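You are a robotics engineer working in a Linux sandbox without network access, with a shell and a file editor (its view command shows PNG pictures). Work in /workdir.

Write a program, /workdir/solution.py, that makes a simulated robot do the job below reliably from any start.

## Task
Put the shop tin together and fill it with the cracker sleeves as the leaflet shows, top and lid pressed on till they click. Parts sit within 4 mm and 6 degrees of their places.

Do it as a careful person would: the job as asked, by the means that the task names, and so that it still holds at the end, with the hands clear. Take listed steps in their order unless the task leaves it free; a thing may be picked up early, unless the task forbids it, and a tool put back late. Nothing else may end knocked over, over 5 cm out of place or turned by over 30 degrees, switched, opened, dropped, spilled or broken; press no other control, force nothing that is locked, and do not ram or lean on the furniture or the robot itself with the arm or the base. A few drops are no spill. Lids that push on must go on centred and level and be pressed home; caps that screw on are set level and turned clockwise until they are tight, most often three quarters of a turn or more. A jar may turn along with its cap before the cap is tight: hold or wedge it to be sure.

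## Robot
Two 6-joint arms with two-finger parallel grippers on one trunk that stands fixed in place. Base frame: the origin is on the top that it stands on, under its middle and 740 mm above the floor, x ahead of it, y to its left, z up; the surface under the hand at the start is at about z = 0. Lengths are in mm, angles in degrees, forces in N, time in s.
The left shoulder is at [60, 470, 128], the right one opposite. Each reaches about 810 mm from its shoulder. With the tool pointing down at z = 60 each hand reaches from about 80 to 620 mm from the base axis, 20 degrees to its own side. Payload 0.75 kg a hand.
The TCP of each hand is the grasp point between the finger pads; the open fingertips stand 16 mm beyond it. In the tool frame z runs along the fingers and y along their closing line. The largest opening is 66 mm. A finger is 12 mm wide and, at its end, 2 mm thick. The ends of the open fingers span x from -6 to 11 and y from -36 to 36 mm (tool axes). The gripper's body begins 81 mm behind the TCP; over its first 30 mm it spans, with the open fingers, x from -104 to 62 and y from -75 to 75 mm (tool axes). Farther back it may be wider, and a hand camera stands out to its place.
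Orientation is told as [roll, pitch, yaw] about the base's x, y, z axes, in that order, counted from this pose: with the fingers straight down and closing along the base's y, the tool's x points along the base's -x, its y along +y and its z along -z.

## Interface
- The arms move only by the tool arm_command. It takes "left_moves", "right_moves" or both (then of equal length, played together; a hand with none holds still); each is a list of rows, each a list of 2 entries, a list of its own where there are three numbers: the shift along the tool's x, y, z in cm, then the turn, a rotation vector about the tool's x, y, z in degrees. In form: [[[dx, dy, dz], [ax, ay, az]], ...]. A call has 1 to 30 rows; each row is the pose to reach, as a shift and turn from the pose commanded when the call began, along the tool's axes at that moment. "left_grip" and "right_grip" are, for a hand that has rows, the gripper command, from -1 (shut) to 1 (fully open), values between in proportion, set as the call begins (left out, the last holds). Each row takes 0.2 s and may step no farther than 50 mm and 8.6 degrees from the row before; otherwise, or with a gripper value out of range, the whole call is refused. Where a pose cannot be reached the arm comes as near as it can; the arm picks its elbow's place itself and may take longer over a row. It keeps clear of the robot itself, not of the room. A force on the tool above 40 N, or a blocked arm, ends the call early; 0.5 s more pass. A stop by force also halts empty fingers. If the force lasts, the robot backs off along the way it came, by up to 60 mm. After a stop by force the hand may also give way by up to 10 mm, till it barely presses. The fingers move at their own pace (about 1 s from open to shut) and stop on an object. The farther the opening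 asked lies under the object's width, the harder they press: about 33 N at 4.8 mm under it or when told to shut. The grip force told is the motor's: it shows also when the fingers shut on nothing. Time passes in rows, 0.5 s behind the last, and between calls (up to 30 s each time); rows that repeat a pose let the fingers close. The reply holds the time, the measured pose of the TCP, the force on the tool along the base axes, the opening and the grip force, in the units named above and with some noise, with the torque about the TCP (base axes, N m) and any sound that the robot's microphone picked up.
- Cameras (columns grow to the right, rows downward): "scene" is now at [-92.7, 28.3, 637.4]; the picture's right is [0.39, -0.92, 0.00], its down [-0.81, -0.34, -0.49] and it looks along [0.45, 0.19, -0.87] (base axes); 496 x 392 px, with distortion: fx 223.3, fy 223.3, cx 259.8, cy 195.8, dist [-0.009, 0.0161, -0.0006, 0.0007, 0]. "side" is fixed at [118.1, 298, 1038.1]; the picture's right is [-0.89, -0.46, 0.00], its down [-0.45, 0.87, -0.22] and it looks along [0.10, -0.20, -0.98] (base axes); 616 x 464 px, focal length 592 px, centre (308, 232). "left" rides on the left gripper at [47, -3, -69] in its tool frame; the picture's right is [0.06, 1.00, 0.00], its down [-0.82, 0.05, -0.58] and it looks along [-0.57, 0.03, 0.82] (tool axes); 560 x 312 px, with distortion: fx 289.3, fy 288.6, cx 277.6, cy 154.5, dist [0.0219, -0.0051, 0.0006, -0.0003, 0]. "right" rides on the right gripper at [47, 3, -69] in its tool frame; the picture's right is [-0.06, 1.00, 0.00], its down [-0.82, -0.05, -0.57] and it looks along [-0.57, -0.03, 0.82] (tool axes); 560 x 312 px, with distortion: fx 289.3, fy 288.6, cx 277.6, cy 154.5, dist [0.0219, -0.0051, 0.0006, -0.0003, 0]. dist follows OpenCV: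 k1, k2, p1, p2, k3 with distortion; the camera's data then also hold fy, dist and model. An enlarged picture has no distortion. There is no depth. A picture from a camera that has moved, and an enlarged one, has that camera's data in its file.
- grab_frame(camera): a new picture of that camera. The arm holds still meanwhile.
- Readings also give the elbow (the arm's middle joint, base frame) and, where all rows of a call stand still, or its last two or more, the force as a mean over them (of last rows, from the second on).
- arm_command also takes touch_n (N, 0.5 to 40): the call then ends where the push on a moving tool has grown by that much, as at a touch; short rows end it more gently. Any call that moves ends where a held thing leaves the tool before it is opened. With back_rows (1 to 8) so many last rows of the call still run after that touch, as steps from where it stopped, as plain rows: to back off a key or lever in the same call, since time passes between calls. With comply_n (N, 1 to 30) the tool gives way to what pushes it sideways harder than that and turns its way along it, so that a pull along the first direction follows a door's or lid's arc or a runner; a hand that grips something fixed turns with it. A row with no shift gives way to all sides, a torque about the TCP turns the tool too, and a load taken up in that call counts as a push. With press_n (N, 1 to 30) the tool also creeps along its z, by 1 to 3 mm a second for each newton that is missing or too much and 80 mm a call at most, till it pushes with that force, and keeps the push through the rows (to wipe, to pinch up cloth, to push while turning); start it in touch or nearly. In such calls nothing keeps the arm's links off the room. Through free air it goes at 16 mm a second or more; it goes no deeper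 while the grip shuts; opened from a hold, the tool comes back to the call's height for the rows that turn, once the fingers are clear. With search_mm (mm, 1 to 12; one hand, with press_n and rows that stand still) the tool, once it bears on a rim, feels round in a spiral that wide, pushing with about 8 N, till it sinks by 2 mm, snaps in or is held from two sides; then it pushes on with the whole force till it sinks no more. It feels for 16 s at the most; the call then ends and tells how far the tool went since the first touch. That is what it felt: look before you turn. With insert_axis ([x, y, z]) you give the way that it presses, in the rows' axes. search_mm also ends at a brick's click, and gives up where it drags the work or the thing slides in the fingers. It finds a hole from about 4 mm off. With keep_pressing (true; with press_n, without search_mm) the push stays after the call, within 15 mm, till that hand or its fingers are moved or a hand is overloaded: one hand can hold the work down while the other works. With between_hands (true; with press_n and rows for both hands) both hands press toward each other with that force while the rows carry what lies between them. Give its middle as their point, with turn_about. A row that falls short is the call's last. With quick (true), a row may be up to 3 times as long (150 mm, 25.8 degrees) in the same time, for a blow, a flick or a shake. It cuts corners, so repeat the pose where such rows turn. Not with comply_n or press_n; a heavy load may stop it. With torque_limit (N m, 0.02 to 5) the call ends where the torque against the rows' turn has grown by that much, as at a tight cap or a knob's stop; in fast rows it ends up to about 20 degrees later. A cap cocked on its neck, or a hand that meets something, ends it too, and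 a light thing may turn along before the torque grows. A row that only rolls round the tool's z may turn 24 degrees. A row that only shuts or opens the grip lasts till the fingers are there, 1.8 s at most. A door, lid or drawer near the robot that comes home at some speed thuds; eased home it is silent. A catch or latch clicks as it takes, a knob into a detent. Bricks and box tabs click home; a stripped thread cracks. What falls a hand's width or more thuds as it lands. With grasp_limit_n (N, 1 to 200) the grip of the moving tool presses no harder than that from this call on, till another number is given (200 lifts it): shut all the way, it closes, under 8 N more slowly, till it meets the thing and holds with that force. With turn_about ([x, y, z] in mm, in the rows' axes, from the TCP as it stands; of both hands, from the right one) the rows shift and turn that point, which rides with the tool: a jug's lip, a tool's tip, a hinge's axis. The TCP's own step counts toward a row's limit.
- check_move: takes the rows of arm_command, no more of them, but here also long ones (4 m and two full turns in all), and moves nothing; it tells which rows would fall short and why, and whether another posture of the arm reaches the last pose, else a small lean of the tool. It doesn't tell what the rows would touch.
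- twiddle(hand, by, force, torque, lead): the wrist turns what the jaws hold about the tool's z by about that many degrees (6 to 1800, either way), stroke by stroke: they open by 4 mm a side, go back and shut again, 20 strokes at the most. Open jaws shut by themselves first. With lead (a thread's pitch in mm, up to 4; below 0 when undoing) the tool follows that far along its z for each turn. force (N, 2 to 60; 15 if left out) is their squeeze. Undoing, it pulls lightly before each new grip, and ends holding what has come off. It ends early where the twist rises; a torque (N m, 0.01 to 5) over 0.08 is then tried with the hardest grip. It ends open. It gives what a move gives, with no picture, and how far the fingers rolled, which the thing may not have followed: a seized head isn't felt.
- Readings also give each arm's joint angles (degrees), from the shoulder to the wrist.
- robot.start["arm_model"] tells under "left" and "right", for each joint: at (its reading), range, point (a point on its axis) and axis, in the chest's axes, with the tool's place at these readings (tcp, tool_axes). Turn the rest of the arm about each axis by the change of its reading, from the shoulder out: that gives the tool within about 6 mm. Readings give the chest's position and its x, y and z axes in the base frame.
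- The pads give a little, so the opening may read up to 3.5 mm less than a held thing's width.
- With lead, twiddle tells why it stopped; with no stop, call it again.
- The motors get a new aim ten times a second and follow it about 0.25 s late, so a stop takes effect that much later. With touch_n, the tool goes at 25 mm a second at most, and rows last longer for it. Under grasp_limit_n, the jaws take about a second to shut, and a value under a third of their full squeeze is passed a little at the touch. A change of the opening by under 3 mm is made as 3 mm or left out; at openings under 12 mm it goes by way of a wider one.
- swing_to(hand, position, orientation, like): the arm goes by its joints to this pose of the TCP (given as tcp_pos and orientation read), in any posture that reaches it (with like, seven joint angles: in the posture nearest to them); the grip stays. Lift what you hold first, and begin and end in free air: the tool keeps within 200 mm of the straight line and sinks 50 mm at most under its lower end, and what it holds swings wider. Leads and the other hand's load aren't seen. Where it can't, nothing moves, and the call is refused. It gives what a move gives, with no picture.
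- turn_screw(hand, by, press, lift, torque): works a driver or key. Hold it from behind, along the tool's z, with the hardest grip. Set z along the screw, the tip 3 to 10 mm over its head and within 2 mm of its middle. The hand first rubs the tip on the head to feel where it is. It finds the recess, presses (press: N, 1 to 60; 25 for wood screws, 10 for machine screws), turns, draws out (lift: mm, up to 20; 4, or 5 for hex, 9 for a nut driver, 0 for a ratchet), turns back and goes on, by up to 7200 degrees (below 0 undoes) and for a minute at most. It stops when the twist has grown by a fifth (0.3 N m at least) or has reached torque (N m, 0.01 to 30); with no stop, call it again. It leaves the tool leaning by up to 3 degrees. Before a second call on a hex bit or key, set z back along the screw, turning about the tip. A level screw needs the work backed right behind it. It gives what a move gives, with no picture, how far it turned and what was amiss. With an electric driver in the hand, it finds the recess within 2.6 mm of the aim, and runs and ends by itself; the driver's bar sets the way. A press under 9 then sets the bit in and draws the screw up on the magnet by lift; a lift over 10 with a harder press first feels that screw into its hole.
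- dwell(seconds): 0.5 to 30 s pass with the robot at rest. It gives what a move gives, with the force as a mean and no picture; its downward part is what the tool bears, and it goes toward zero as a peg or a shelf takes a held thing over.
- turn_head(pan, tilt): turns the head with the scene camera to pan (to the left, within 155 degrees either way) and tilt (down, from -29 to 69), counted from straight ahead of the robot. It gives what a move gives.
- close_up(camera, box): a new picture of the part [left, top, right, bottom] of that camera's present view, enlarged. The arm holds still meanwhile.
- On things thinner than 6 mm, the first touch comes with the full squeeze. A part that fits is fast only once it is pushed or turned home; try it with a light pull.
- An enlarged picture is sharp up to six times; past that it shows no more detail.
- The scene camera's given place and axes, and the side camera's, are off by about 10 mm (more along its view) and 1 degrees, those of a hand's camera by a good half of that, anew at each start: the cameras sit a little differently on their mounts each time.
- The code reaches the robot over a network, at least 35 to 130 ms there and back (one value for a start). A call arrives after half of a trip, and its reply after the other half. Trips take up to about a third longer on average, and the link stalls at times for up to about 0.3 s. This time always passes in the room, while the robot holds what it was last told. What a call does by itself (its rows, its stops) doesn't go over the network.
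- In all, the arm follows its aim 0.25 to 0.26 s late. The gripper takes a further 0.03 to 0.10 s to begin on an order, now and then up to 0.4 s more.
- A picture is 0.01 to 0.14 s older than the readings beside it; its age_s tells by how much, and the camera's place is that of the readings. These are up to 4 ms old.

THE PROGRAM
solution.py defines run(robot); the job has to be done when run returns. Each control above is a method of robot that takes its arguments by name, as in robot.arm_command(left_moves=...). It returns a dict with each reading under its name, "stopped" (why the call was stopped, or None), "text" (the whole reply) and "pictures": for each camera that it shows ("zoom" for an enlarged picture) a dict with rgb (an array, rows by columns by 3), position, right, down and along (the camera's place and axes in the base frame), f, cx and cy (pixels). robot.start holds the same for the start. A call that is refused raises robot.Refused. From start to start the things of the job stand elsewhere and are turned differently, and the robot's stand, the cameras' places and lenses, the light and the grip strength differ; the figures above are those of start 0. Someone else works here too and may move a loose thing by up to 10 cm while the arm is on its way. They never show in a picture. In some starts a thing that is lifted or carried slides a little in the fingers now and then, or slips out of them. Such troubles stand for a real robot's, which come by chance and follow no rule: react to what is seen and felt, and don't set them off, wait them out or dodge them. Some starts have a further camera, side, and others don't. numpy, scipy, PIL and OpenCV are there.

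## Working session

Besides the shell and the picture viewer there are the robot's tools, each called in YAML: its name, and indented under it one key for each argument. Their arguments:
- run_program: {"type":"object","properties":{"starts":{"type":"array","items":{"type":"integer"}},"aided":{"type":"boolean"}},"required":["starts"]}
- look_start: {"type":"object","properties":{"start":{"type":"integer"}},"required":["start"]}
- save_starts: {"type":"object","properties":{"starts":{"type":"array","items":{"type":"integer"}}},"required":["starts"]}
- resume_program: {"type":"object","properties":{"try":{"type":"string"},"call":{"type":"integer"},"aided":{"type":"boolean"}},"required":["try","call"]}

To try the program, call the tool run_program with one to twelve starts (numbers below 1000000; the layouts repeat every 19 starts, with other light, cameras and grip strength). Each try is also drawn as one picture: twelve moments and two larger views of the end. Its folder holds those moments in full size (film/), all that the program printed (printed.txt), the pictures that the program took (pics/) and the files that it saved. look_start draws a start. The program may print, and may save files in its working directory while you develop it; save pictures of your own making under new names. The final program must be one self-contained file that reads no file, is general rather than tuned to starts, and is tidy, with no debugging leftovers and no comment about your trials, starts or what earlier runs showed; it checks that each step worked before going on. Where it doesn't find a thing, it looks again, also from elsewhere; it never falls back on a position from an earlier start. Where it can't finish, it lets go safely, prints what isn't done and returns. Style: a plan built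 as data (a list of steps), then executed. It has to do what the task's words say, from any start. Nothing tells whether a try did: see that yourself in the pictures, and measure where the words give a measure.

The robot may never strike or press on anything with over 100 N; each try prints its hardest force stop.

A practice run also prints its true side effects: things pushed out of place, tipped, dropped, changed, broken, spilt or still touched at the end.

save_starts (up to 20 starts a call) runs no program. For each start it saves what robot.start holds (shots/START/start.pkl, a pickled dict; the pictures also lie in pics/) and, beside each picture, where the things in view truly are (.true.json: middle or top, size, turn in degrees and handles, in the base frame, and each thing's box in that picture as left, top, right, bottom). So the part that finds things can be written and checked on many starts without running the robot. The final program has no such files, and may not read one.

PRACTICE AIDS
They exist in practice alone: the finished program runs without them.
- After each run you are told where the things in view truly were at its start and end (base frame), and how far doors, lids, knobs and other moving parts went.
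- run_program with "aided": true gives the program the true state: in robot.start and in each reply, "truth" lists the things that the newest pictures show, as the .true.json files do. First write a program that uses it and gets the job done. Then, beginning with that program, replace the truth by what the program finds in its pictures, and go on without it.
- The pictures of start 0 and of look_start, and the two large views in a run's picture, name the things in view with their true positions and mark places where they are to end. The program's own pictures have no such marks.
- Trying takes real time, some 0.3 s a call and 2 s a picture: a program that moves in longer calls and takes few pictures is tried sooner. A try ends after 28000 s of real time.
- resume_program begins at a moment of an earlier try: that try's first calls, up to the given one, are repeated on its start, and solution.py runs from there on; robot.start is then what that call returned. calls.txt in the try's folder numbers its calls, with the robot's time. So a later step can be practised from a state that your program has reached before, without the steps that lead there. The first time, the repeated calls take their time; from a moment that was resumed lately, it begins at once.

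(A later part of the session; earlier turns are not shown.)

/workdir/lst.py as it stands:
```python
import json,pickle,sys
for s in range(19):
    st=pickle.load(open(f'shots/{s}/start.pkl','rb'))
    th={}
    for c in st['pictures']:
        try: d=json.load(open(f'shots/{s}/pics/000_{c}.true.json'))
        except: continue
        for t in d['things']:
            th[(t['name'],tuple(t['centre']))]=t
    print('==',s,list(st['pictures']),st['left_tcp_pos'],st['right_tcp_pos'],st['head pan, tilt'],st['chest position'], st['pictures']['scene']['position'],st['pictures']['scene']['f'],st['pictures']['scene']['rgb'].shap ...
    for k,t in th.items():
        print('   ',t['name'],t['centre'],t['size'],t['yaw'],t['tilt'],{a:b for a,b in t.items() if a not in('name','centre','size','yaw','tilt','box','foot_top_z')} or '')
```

run_program:
  starts: [0]
  aided: true

```text
start 0: the program ran to its end; ended at 6 s after 16 calls; force stops 0; side effects: none; picture: runs/003_start0/film.png
truly, at the start (base frame, mm): blue shop tin middle [310.0, 41.0, 58.0], turned -87.0 degrees; clear pane middle [215.0, 301.0, 74.0], turned -102.0 degrees; clear pane middle [260.0, 292.0, 74.0], turned -102.0 degrees; clear pane middle [304.0, 283.0, 74.0], turned -102.0 degrees; white divider middle [345.0, 274.0, 62.0], turned -102.0 degrees; brown divider middle [390.0, 265.0, 62.0], turned -102.0 degrees; green cracker sleeve middle [143.0, 47.0, 63.0], turned -95.0 degrees; green cracker sleeve middle [438.0, 9.0, 63.0], turned 122.0 degrees; pink cracker sleeve middle [472.0, 139.0, 63.0], turned -81.0 degrees; pink cracker sleeve middle [451.0, -89.0, 63.0], turned -82.0 degrees; blue tin top middle [303.0, -140.0, 26.0], turned 1.0 degrees; red tin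 lid middle [355.0, 440.0, 20.0], turned -2.0 degrees; slotted block middle [301.0, 283.0, 17.0], turned -102.0 degrees; small green cracker middle [356.0, -285.0, 14.0], turned -20.0 degrees; small green cracker middle [271.0, -285.0, 14.0], turned -90.0 degrees; small green cracker middle [441.0, -285.0, 14.0], turned 50.0 degrees
truly, at the end (base frame, mm): blue shop tin middle [310.0, 41.0, 58.0], turned -87.0 degrees; clear pane middle [215.0, 301.0, 74.0], turned -102.0 degrees; clear pane middle [260.0, 292.0, 74.0], turned -102.0 degrees; clear pane middle [304.0, 283.0, 74.0], turned -102.0 degrees; white divider middle [345.0, 274.0, 62.0], turned -102.0 degrees; brown divider middle [390.0, 265.0, 62.0], turned -102.0 degrees; green cracker sleeve middle [143.0, 47.0, 63.0], turned -95.0 degrees; green cracker sleeve middle [438.0, 9.0, 63.0], turned 122.0 degrees; pink cracker sleeve middle [472.0, 139.0, 63.0], turned -81.0 degrees; pink cracker sleeve middle [451.0, -89.0, 63.0], turned -82.0 degrees; blue tin top middle [303.0, -140.0, 26.0], turned 1.0 degrees; red tin lid middle [355.0, 440.0, 20.0], turned -2.0 degrees; bamboo post middle [228.0, -508.0, 69.0], turned -90.0 degrees; small yellow cracker middle [271.0, -371.0, 14.0], turned -60.0 degrees; small yellow cracker middle [356.0, -371.0, 14.0], turned 10.0 degrees; small green cracker middle [271.0, -285.0, 14.0], turned -90.0 degrees
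 3)}
6.46 times; it has an f, cx and cy of its own
{'position': array([-6.800e+01, -2.000e-01,  6.604e+02]), 'right': array([-0.0012, -1.    ,  0.    ]), 'down': array([-0.707 ,  0.0009, -0.7073]), 'along': array([ 0.7073, -0.0009, -0.707 ]), 'f': 1442.2, 'cx': 263.0, 'cy': 496.5, 'age_s': 0.052, 'rgb': (388, 496, 3)}
6.58 times; it has an f, cx and cy of its own
{'position': array([-6.800e+01, -2.000e-01,  6.604e+02]), 'right': array([-0.0012, -1.    ,  0.    ]), 'down': array([-0.707 ,  0.0009, -0.7073]), 'along': array([ 0.7073, -0.0009, -0.707 ]), 'f': 1468.3, 'cx': 263.2, 'cy': 294.5, 'age_s': 0.031, 'rgb': (388, 496, 3)}
5.45 times; it has an f, cx and cy of its own
{'position': array([-6.800e+01, -2.000e-01,  6.604e+02]), 'right': array([-0.0012, -1.    ,  0.    ]), 'down': array([-0.707 ,  0.0009, -0.7073]), 'along': array([ 0.7073, -0.0009, -0.707 ]), 'f': 1216.2, 'cx': 323.4, 'cy': -82.8, 'age_s': 0.055, 'rgb': (388, 496, 3)}
4.45 times; it has an f, cx and cy of its own
{'position': array([-6.800e+01, -2.000e-01,  6.604e+02]), 'right': array([-0.0012, -1.    ,  0.    ]), 'down': array([-0.707 ,  0.0009, -0.7073]), 'along': array([ 0.7073, -0.0009, -0.707 ]), 'f': 993.1, 'cx': 643.7, 'cy': -72.4, 'age_s': 0.045, 'rgb': (388, 496, 3)}
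5.45 times; it has an f, cx and cy of its own
{'position': array([-6.800e+01, -2.000e-01,  6.604e+02]), 'right': array([-0.0012, -1.    ,  0.    ]), 'down': array([-0.707 ,  0.0009, -0.7073]), 'along': array([ 0.7073, -0.0009, -0.707 ]), 'f': 1217.7, 'cx': 12.1, 'cy': -121.3, 'age_s': 0.044, 'rgb': (388, 496, 3)}
6.90 times; it has an f, cx and cy of its own
{'position': array([-6.800e+01, -2.000e-01,  6.604e+02]), 'right': array([-0.0012, -1.    ,  0.    ]), 'down': array([-0.707 ,  0.0009, -0.7073]), 'along': array([ 0.7073, -0.0009, -0.707 ]), 'f': 1541.2, 'cx': 1159.6, 'cy': -119.0, 'age_s': 0.034, 'rgb': (388, 496, 3)}
3.62 times; it has an f, cx and cy of its own
{'position': array([ 118.1,  298. , 1038.1]), 'right': array([-0.8889, -0.458 ,  0.    ]), 'down': array([-0.4468,  0.8671, -0.2201]), 'along': array([ 0.1008, -0.1956, -0.9755]), 'f': 2144.8, 'cx': 420.3, 'cy': 427.7, 'age_s': 0.055, 'rgb': (464, 616, 3)}
3.08 times; it has an f, cx and cy of its own
{'position': array([ 118.1,  298. , 1038.1]), 'right': array([-0.8889, -0.458 ,  0.    ]), 'down': array([-0.4468,  0.8671, -0.2201]), 'along': array([ 0.1008, -0.1956, -0.9755]), 'f': 1823.1, 'cx': 588.3, 'cy': 1.0, 'age_s': 0.044, 'rgb': (464, 616, 3)}
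```

```bash
cd /workdir; ls runs/003_start0/pics; cat > mont.py <<'E'
import sys
from PIL import Image
def mont(out,files,cols,scale=1.0):
    ims=[Image.open(f).convert('RGB') for f in files]
    w=int(max(i.width for i in ims)*scale);h=int(max(i.height for i in ims)*scale)
    rows=(len(ims)+cols-1)//cols
    M=Image.new('RGB',(w*cols,h*rows))
    for k,i in enumerate(ims):
        M.paste(i.resize((int(i.width*scale),int(i.height*scale)),Image.LANCZOS),((k%cols)*w,(k//cols)*h))
    M.save(out)
if __name__=='__main__':
    mont(sys.argv[1],sys.argv[4:],int(sys.argv[2]),float(sys.argv[3]))
E
P=runs/003_start0/pics; python3 mont.py v/a.png 2 1.6 $P/00[6-9]*.png;  python3 mont.py v/b.png 2 1.6 $P/01[0-3]*.png; python3 mont.py v/c.png 2 1.3 $P/005*.png $P/01[4-6]*.png
```

```text
000_left.json
000_left.png
000_right.json
000_right.png
000_scene.json
000_scene.png
000_side.json
000_side.png
004_scene.json
004_scene.png
005_zoom.json
005_zoom.png
006_zoom.json
006_zoom.png
007_zoom.json
007_zoom.png
008_zoom.json
008_zoom.png
009_zoom.json
009_zoom.png
010_zoom.json
010_zoom.png
011_zoom.json
011_zoom.png
012_zoom.json
012_zoom.png
013_zoom.json
013_zoom.png
014_side.json
014_side.png
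015_zoom.json
015_zoom.png
016_zoom.json
016_zoom.png
```

View /workdir/v/a.png

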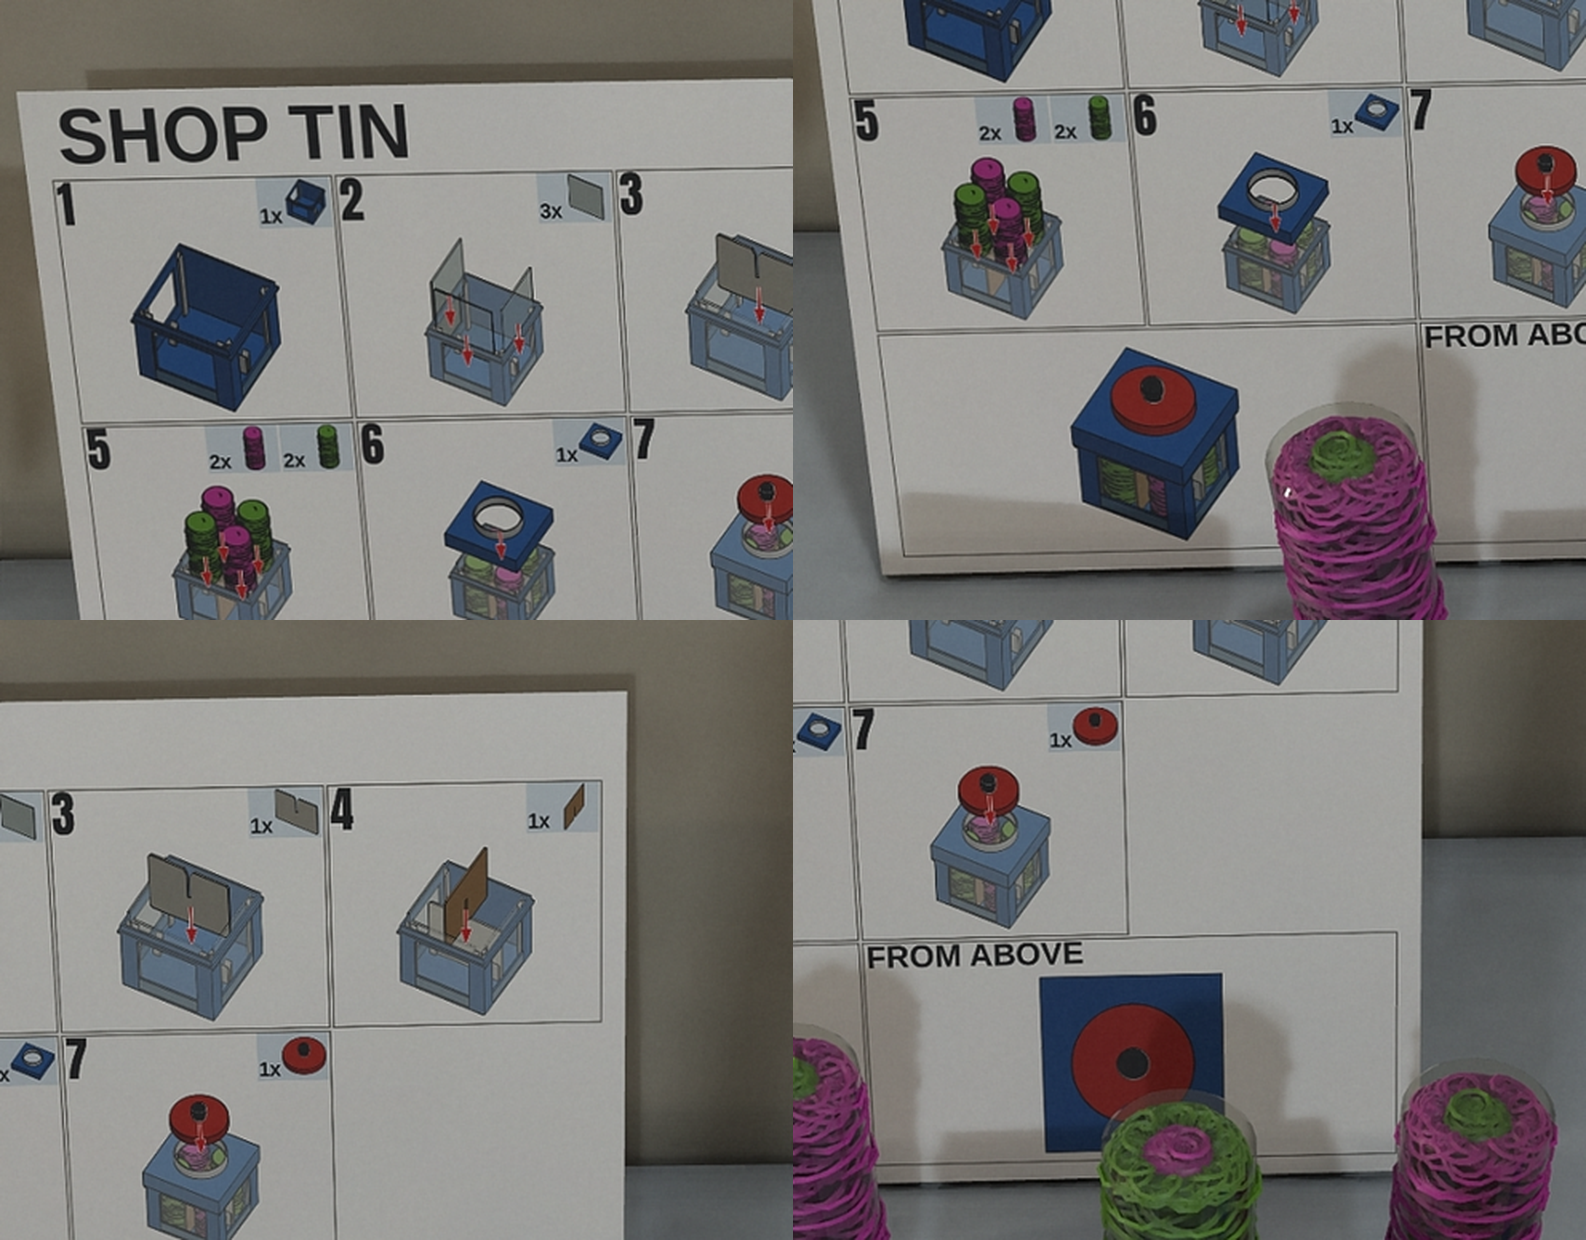

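View /workdir/v/b.png

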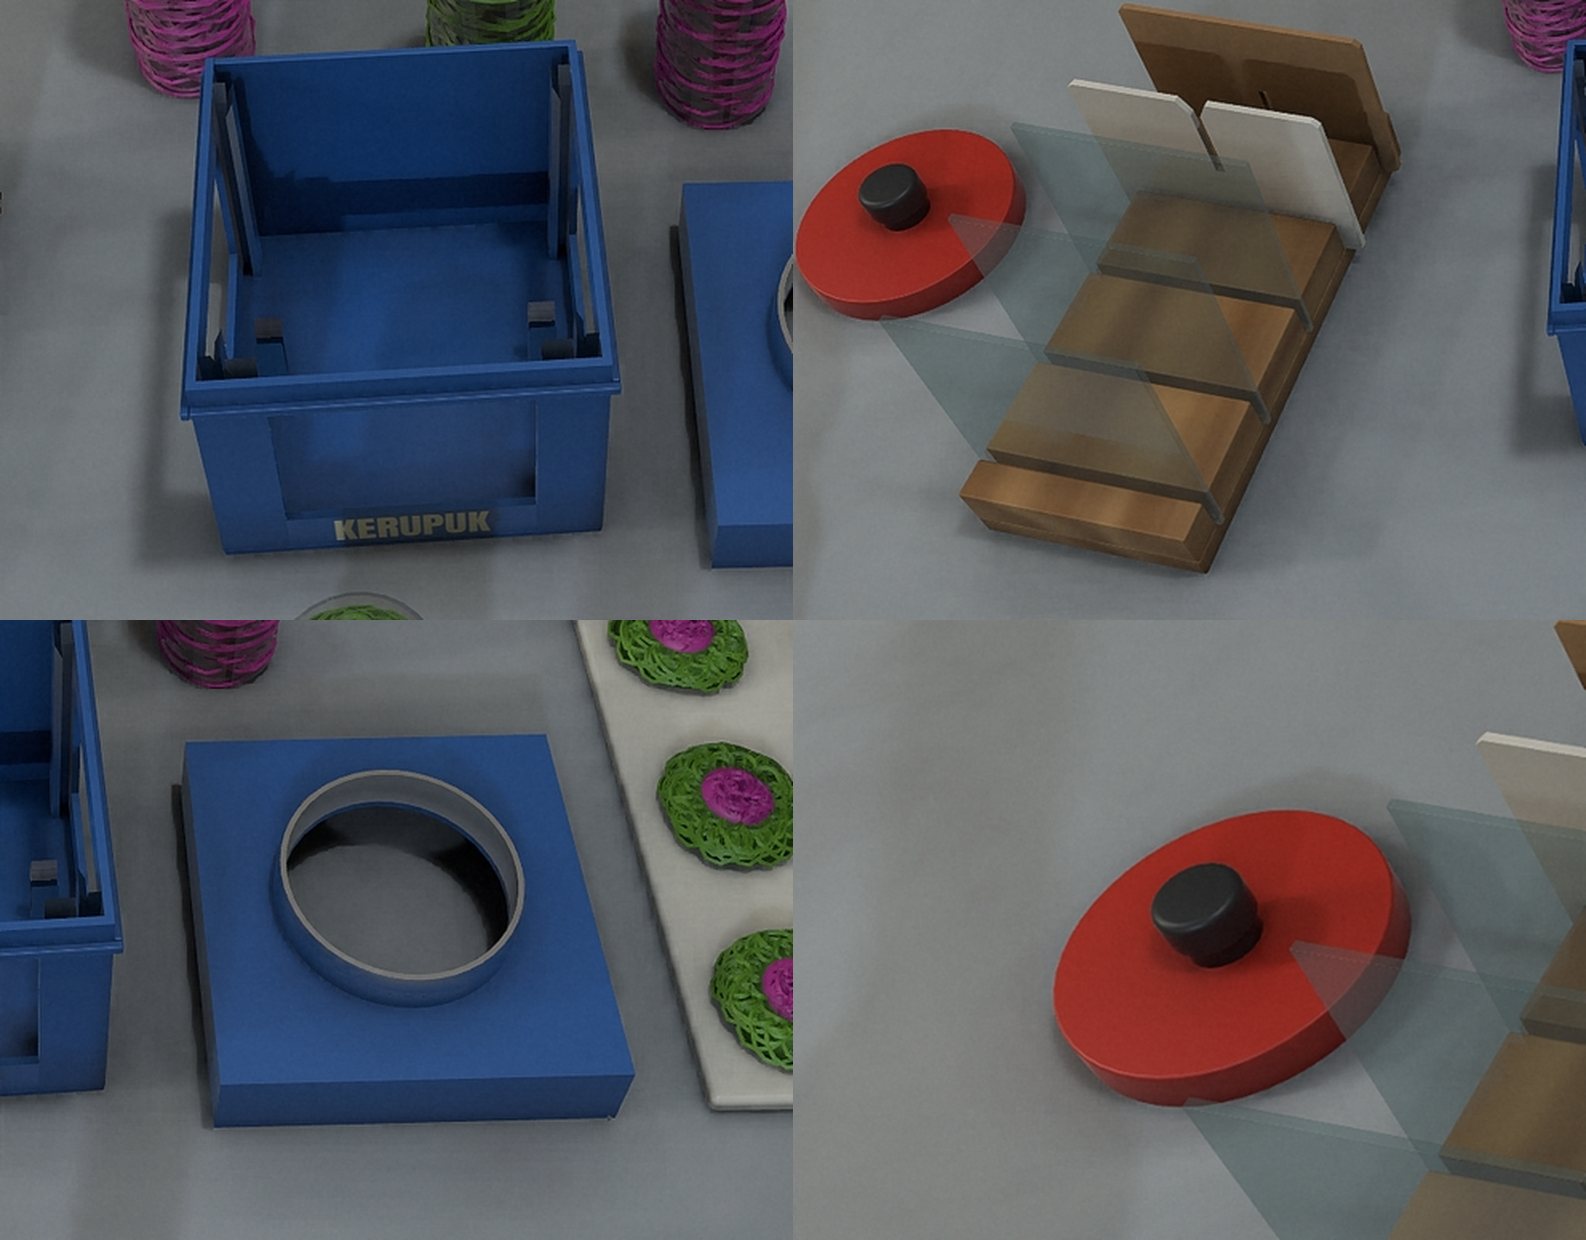

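View /workdir/v/c.png

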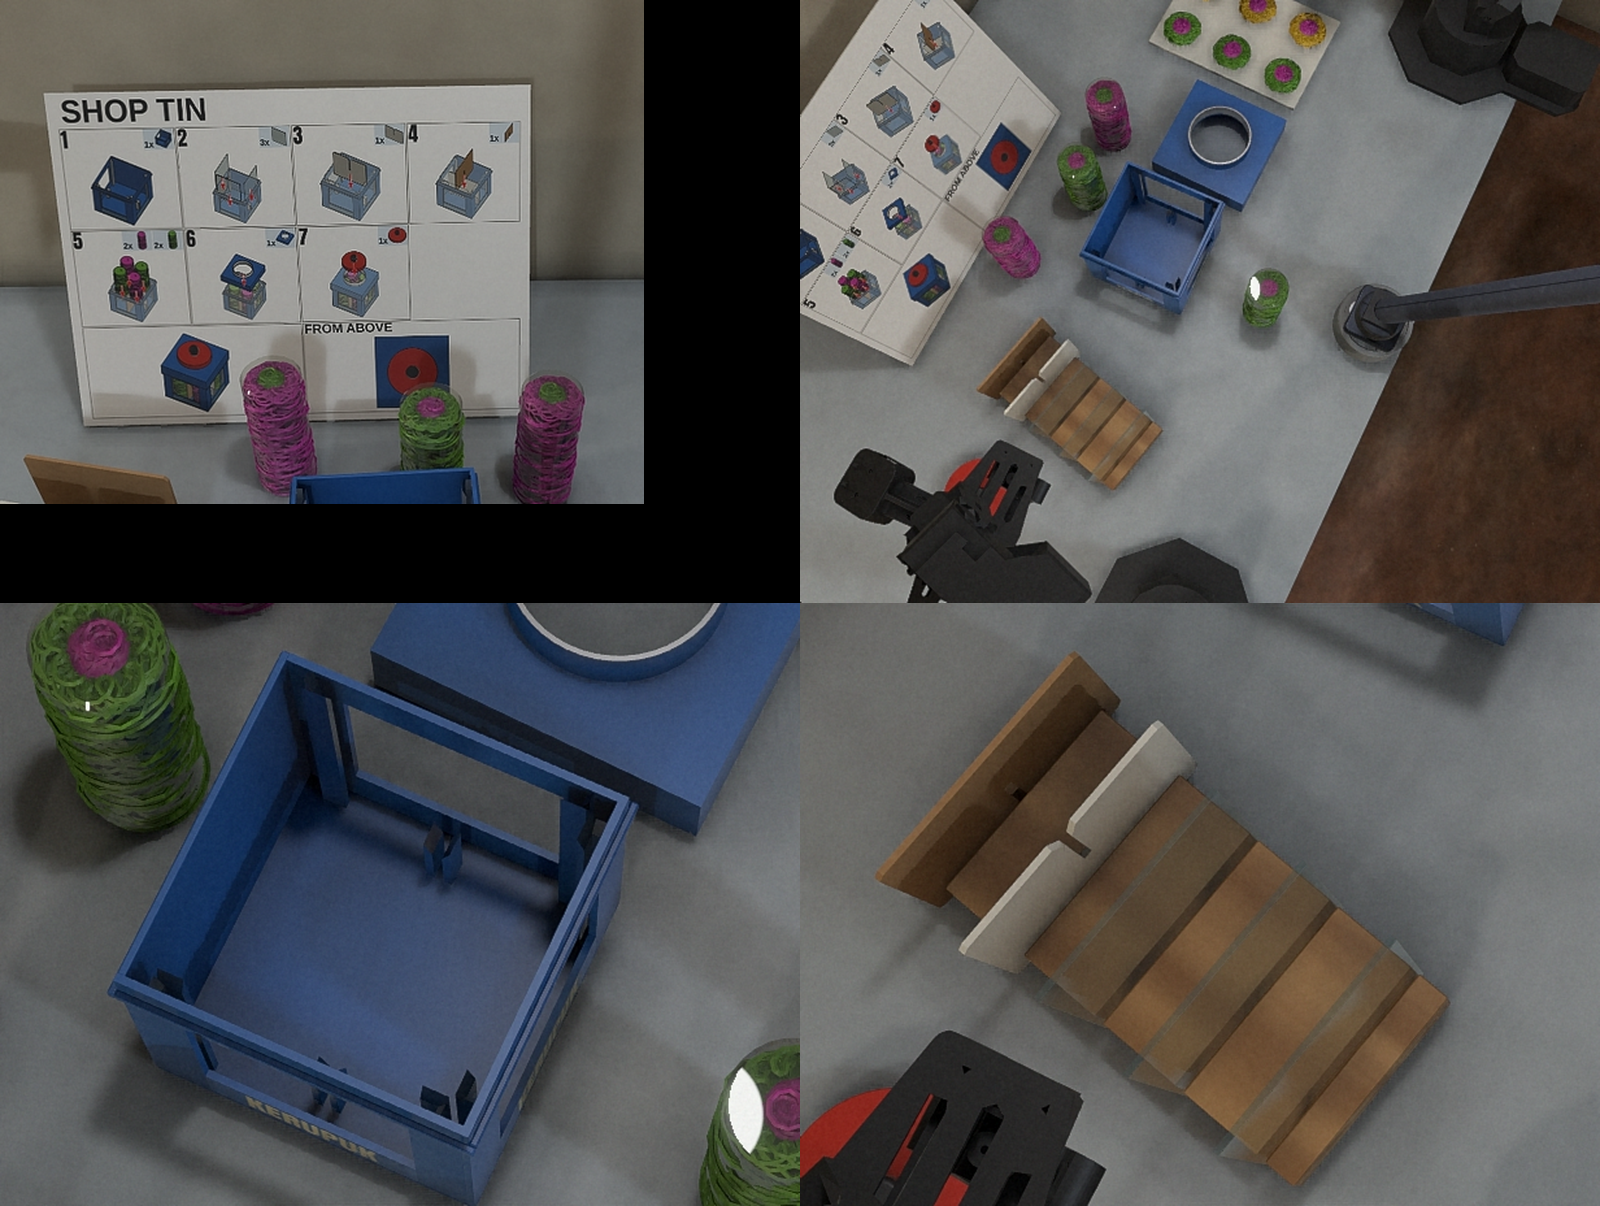

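```bash
cd /workdir
cat > xlib.py <<'E'
import numpy as np
from scipy.spatial.transform import Rotation as Rot
R0=np.diag([-1.,1,-1])
def rpy2R(o): return Rot.from_euler('xyz',o,degrees=True).as_matrix()@R0
def R2rpy(R): return Rot.from_matrix(R@R0).as_euler('xyz',degrees=True)
def Rz(a): return Rot.from_euler('z',a,degrees=True).as_matrix()
def proj(p,X):
    d=np.array(X,float)-p['position']
    z=d@p['along']; return p['cx']+p['f']*(d@p['right'])/z, p['cy']+p['f']*(d@p['down'])/z
def zoom(robot,cam,p,X,w):
    H,W=p['rgb'].shape[:2]
    h=w*H/W
    u,v=proj(p,X)
    u=np.clip(u,w/2,W-w/2); v=np.clip(v,h/2,H-h/2)
    return robot.close_up(camera=cam,box=[int(u-w/2),int(v-h/2),int(u+w/2),int(v+h/2)])
def look_pose(X,dist,yaw,off):
    """camera looks at X from dist, off degrees from the vertical, heading yaw"""
    R=rpy2R([0,35-off,yaw])
    along=R@np.array([-0.57,0,0.82]); C=np.array(X)-dist*along
    return C-R@np.array([47,0,-69.]),R
def things(*rs):
    T={}
    for r in rs:
        for t in r['truth']:
            l=T.setdefault(t['name'],[])
            if all(np.linalg.norm(np.subtract(t['centre'],o['centre']))>10 for o in l): l.append(t)
    return T
E
cat > ex.py <<'E'
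def run(robot):
    s=robot.start
    T=things(s)
    r=robot.swing_to(hand='right',position=[250,-420,300],orientation=[0,0,0])
    tin=T['blue shop tin'][0]; c=np.array(tin['centre']); Rt=Rz(tin['yaw'])
    def go(X,dist,yaw,off,hand='left'):
        p,R=look_pose(X,dist,yaw,off)
        try: r=robot.swing_to(hand=hand,position=list(p),orientation=list(R2rpy(R)))
        except robot.Refused as e: print('refused',e); return None
        print(np.round(p),np.round(R2rpy(R)),r[hand+'_tcp_pos'],r[hand+'_orientation'],r[hand+'_joint angles'])
        return robot.grab_frame(camera=hand)['pictures'][hand]
    top=np.array([c[0],c[1],115.])
    for yaw,off,dist in((-87,0,200),(-87,35,200),(3,35,200),(3,0,200)):
        p=go(top,dist,yaw,off)
        if p is None: continue
        zoom(robot,'left',p,top-[0,0,30],400)
        for sx in(-1,1):
            for sy in(-1,1):
                zoom(robot,'left',p,top+Rt@[sx*56,sy*56,-10],110)
        for sx in(-1,1):
            zoom(robot,'left',p,top+Rt@[sx*54,0,-90],110)
    p=go([625,110,140],260,0,55)
    for dy,dz in ((150,-10),(50,50),(-50,50),(150,-80)):
        zoom(robot,'left',p,[625+dz*.7,110+dy,133+dz],190)
E
cat xlib.py ex.py > solution.py
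```

```text
(no output)
```

run_program:
  starts: [0]
  aided: true

```text
start 0: the program ran to its end; ended at 9 s after 27 calls; force stops 0; side effects: none; picture: runs/004_start0/film.png
truly, at the start (base frame, mm): blue shop tin middle [310.0, 41.0, 58.0], turned -87.0 degrees; clear pane middle [215.0, 301.0, 74.0], turned -102.0 degrees; clear pane middle [260.0, 292.0, 74.0], turned -102.0 degrees; clear pane middle [304.0, 283.0, 74.0], turned -102.0 degrees; white divider middle [345.0, 274.0, 62.0], turned -102.0 degrees; brown divider middle [390.0, 265.0, 62.0], turned -102.0 degrees; green cracker sleeve middle [143.0, 47.0, 63.0], turned -95.0 degrees; green cracker sleeve middle [438.0, 9.0, 63.0], turned 122.0 degrees; pink cracker sleeve middle [472.0, 139.0, 63.0], turned -81.0 degrees; pink cracker sleeve middle [451.0, -89.0, 63.0], turned -82.0 degrees; blue tin top middle [303.0, -140.0, 26.0], turned 1.0 degrees; red tin lid middle [355.0, 440.0, 20.0], turned -2.0 degrees; slotted block middle [301.0, 283.0, 17.0], turned -102.0 degrees; small green cracker middle [356.0, -285.0, 14.0], turned -20.0 degrees; small green cracker middle [271.0, -285.0, 14.0], turned -90.0 degrees; small green cracker middle [441.0, -285.0, 14.0], turned 50.0 degrees
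truly, at the end (base frame, mm): blue shop tin middle [310.0, 41.0, 58.0], turned -87.0 degrees; clear pane middle [215.0, 301.0, 74.0], turned -102.0 degrees; clear pane middle [260.0, 292.0, 74.0], turned -102.0 degrees; clear pane middle [304.0, 283.0, 74.0], turned -102.0 degrees; white divider middle [345.0, 274.0, 62.0], turned -102.0 degrees; brown divider middle [390.0, 265.0, 62.0], turned -102.0 degrees; green cracker sleeve middle [143.0, 47.0, 63.0], turned -95.0 degrees; green cracker sleeve middle [438.0, 9.0, 63.0], turned 122.0 degrees; pink cracker sleeve middle [472.0, 139.0, 63.0], turned -81.0 degrees; pink cracker sleeve middle [451.0, -89.0, 63.0], turned -82.0 degrees; blue tin top middle [303.0, -140.0, 26.0], turned 1.0 degrees; red tin lid middle [355.0, 440.0, 20.0], turned -2.0 degrees; tin leaflet middle [629.0, 128.0, 133.0], turned -89.0 degrees; bamboo post middle [228.0, -508.0, 69.0], turned -90.0 degrees; small yellow cracker middle [271.0, -371.0, 14.0], turned -60.0 degrees; small yellow cracker middle [356.0, -371.0, 14.0], turned 10.0 degrees
refused it found no way there; nothing moved
[306. 108. 210.] [  0.   0. -87.] [306.0, 111.9, 203.9] [-0.8, 1.0, -86.7] [55.5, 15.8, 0.0, 73.6, 0.1, 91.9, -31.3]
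[243.  37. 210.] [0. 0. 3.] [243.3, 39.4, 202.5] [0.8, 0.4, 2.7] [66.9, 23.0, 0.0, 62.9, 0.2, 95.0, 69.6]
refused it found no way there; nothing moved
[481. 110. 241.] [  0. -20.   0.] [477.5, 110.0, 231.5] [1.0, -18.5, -0.3] [45.7, 34.1, 0.0, 40.8, -13.7, 92.6, 43.4]
```

```bash
cd /workdir; P=runs/004_start0/pics; ls $P | grep png | tr '\n' ' '; python3 mont.py v/a.png 3 1 $(ls $P/*.png | sed -n 5,20p); python3 mont.py v/b.png 2 1.4 $(ls $P/*.png | sed -n 22,25p)
```

```text
000_left.png 000_right.png 000_scene.png 000_side.png 004_left.png 005_zoom.png 006_zoom.png 007_zoom.png 008_zoom.png 009_zoom.png 010_zoom.png 011_zoom.png 014_left.png 015_zoom.png 016_zoom.png 017_zoom.png 018_zoom.png 019_zoom.png 020_zoom.png 021_zoom.png 024_left.png 025_zoom.png 026_zoom.png 027_zoom.png 028_zoom.png 
```

View /workdir/v/a.png

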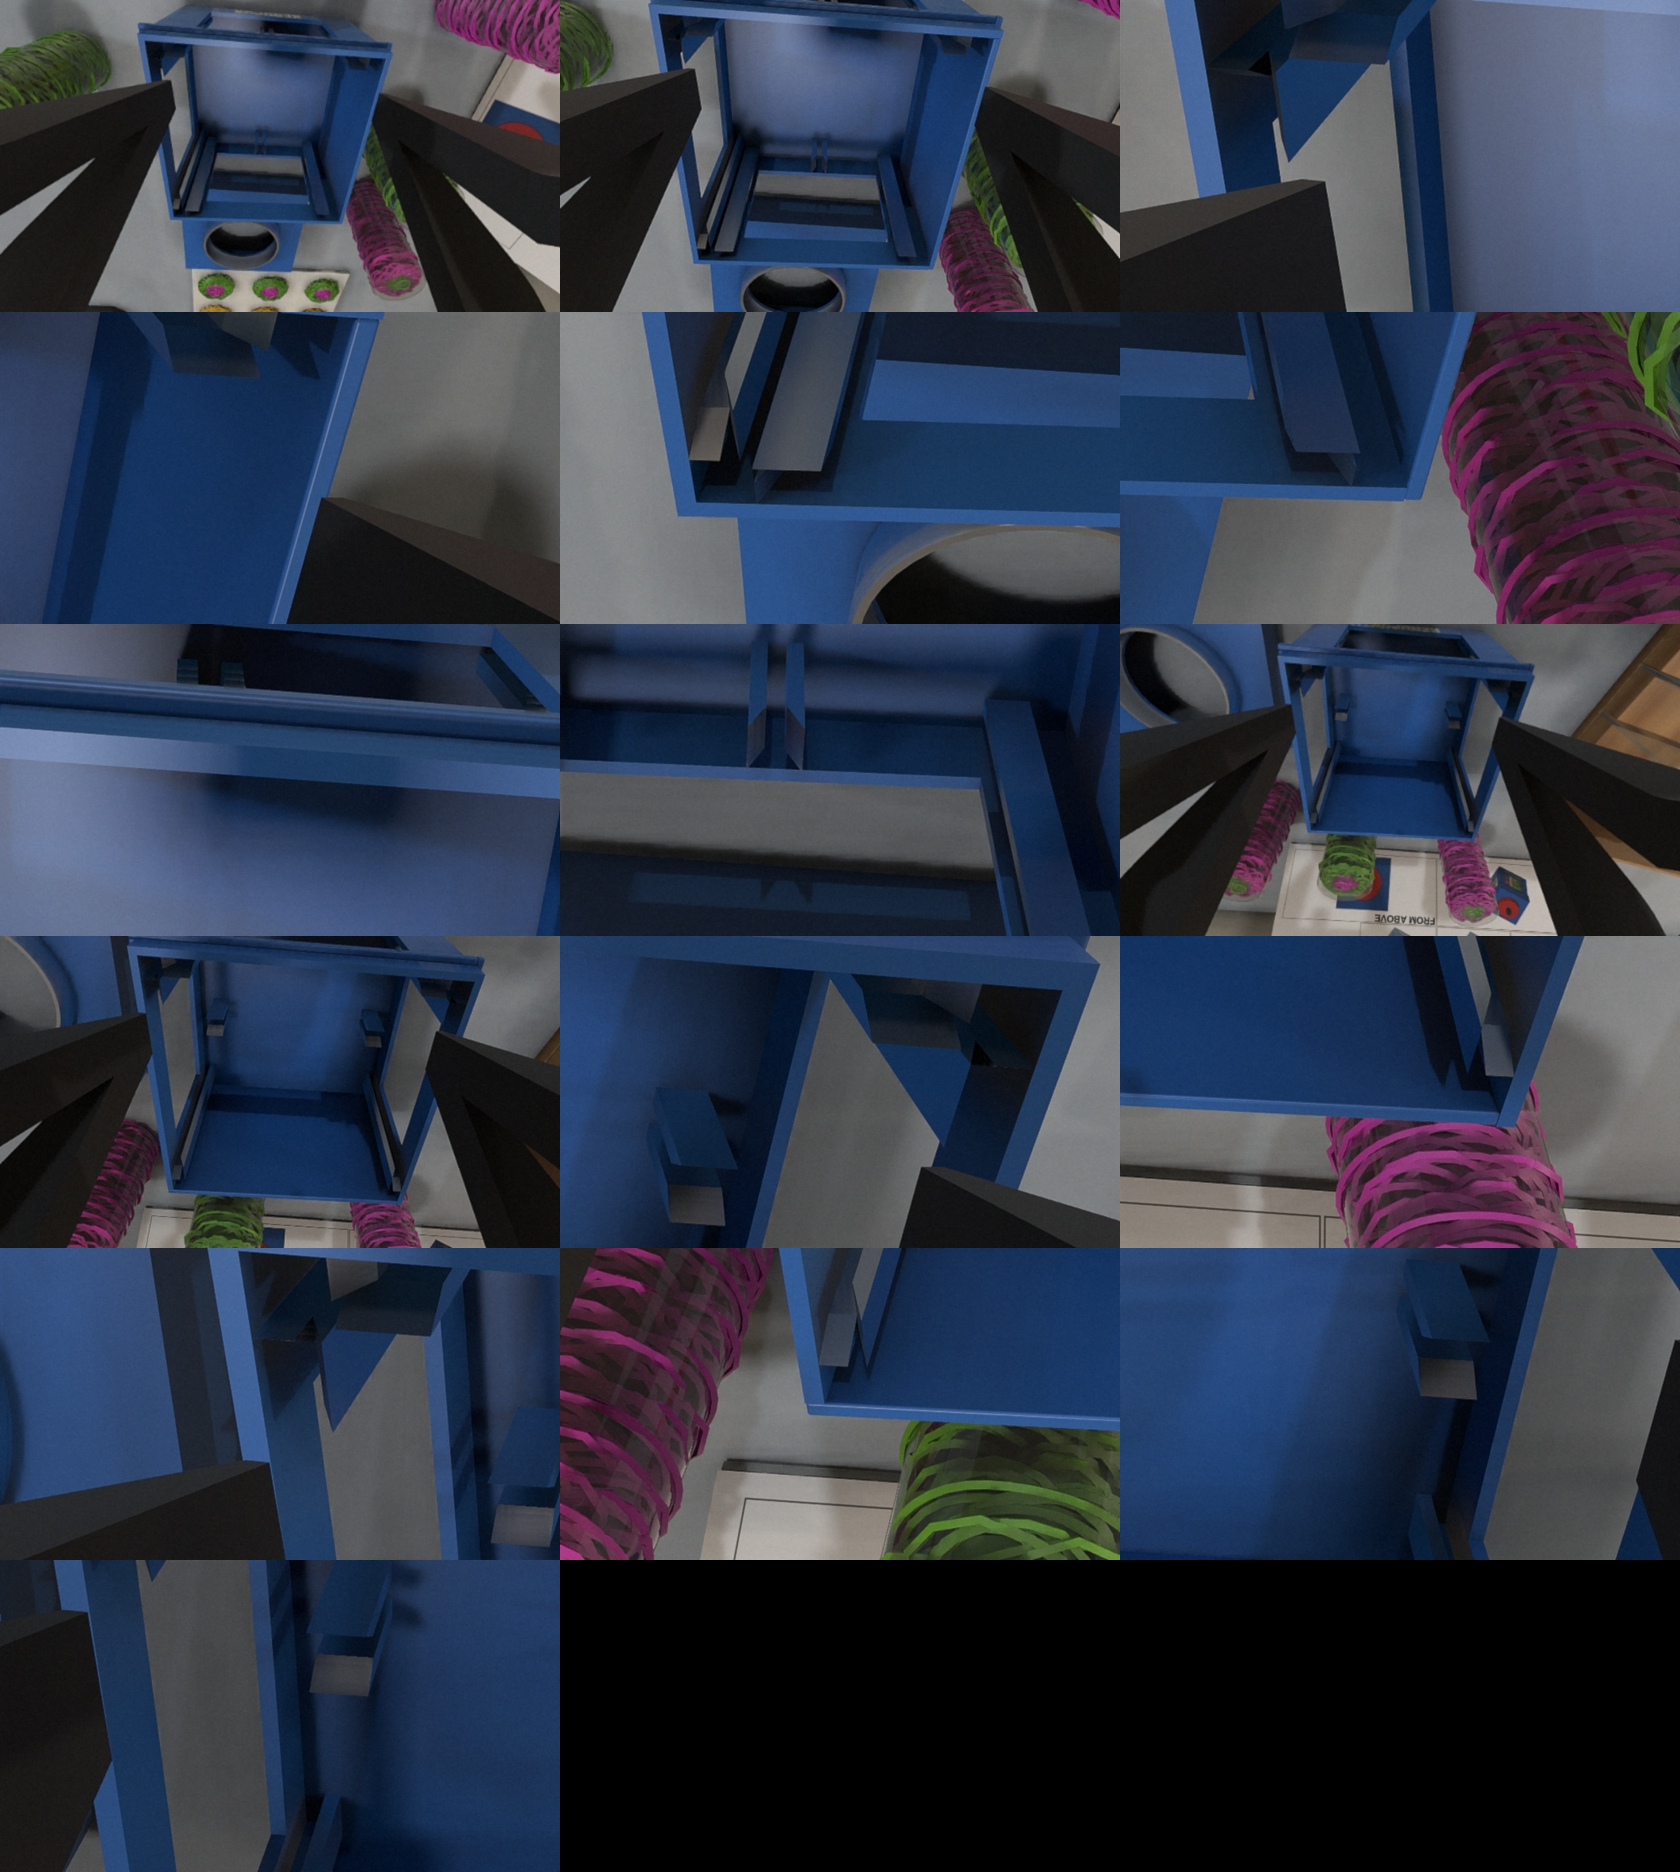

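```bash
cd /workdir; cat > off.py <<'E'
"""offline helpers"""
import json,glob,numpy as np,cv2
from PIL import Image
def load(f):
    f=f.replace('.png','')
    p=json.load(open(f+'.json'))
    for k in('position','right','down','along','dist'):
        if k in p: p[k]=np.array(p[k],float)
    p['rgb']=np.array(Image.open(f+'.png').convert('RGB'))
    return p
def pic(run,n):
    return load(glob.glob(f'/workdir/runs/{run:03d}_*/pics/{n:03d}_*.png')[0])
def grid(im,scale=2,step=50,gamma=0.6):
    im=(255*(im/255.)**gamma).astype(np.uint8)
    im=cv2.resize(im,None,fx=scale,fy=scale,interpolation=cv2.INTER_CUBIC)
    for x in range(0,im.shape[1]//scale,step):
        for y in range(0,im.shape[0]//scale,step):
            cv2.drawMarker(im,(int((x+.5)*scale),int((y+.5)*scale)),(255,255,0),cv2.MARKER_CROSS,5,1)
            if y==0 or x==0: cv2.putText(im,str(x+y),(x*scale+3,y*scale+12),0,0.4,(255,255,0),1)
    return im
E
python3 -c "
from off import *
a=grid(pic(4,5)['rgb'],3);b=grid(pic(4,15)['rgb'],3)
Image.fromarray(np.vstack([a,b])[:,200:1550]).save('v/a.png')
for n in (4,5,6,15): print({k:v for k,v in pic(4,n).items() if k!='rgb'})
"
```

```text
{'position': array([300.5, 158. , 274.2]), 'right': array([ 0.9934,  0.1148, -0.0115]), 'down': array([ 0.1015, -0.8219,  0.5605]), 'along': array([ 0.0547, -0.558 , -0.8281]), 'f': 289.3, 'cx': 277.6, 'cy': 154.5, 'fy': 288.6, 'dist': array([ 0.0219, -0.0051,  0.0006, -0.0003,  0.    ]), 'model': 'radial', 'age_s': 0.023}
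{'position': array([300.5, 158. , 274.2]), 'right': array([ 0.9934,  0.1145, -0.0114]), 'down': array([ 0.1012, -0.8217,  0.5608]), 'along': array([ 0.0547, -0.5583, -0.8279]), 'f': 404.7, 'cx': 283.2, 'cy': 172.6, 'age_s': 0.047}
{'position': array([300.5, 157.7, 274.1]), 'right': array([ 0.9934,  0.1141, -0.0108]), 'down': array([ 0.1004, -0.8211,  0.5619]), 'along': array([ 0.0552, -0.5594, -0.8271]), 'f': 1452.1, 'cx': 737.1, 'cy': 554.5, 'age_s': 0.03}
{'position': array([195.9,  33.8, 272.5]), 'right': array([-0.1065,  0.9942,  0.0151]), 'down': array([0.8178, 0.0789, 0.5701]), 'along': array([ 0.5656,  0.073 , -0.8215]), 'f': 404.9, 'cx': 294.2, 'cy': 180.9, 'age_s': 0.043}
```

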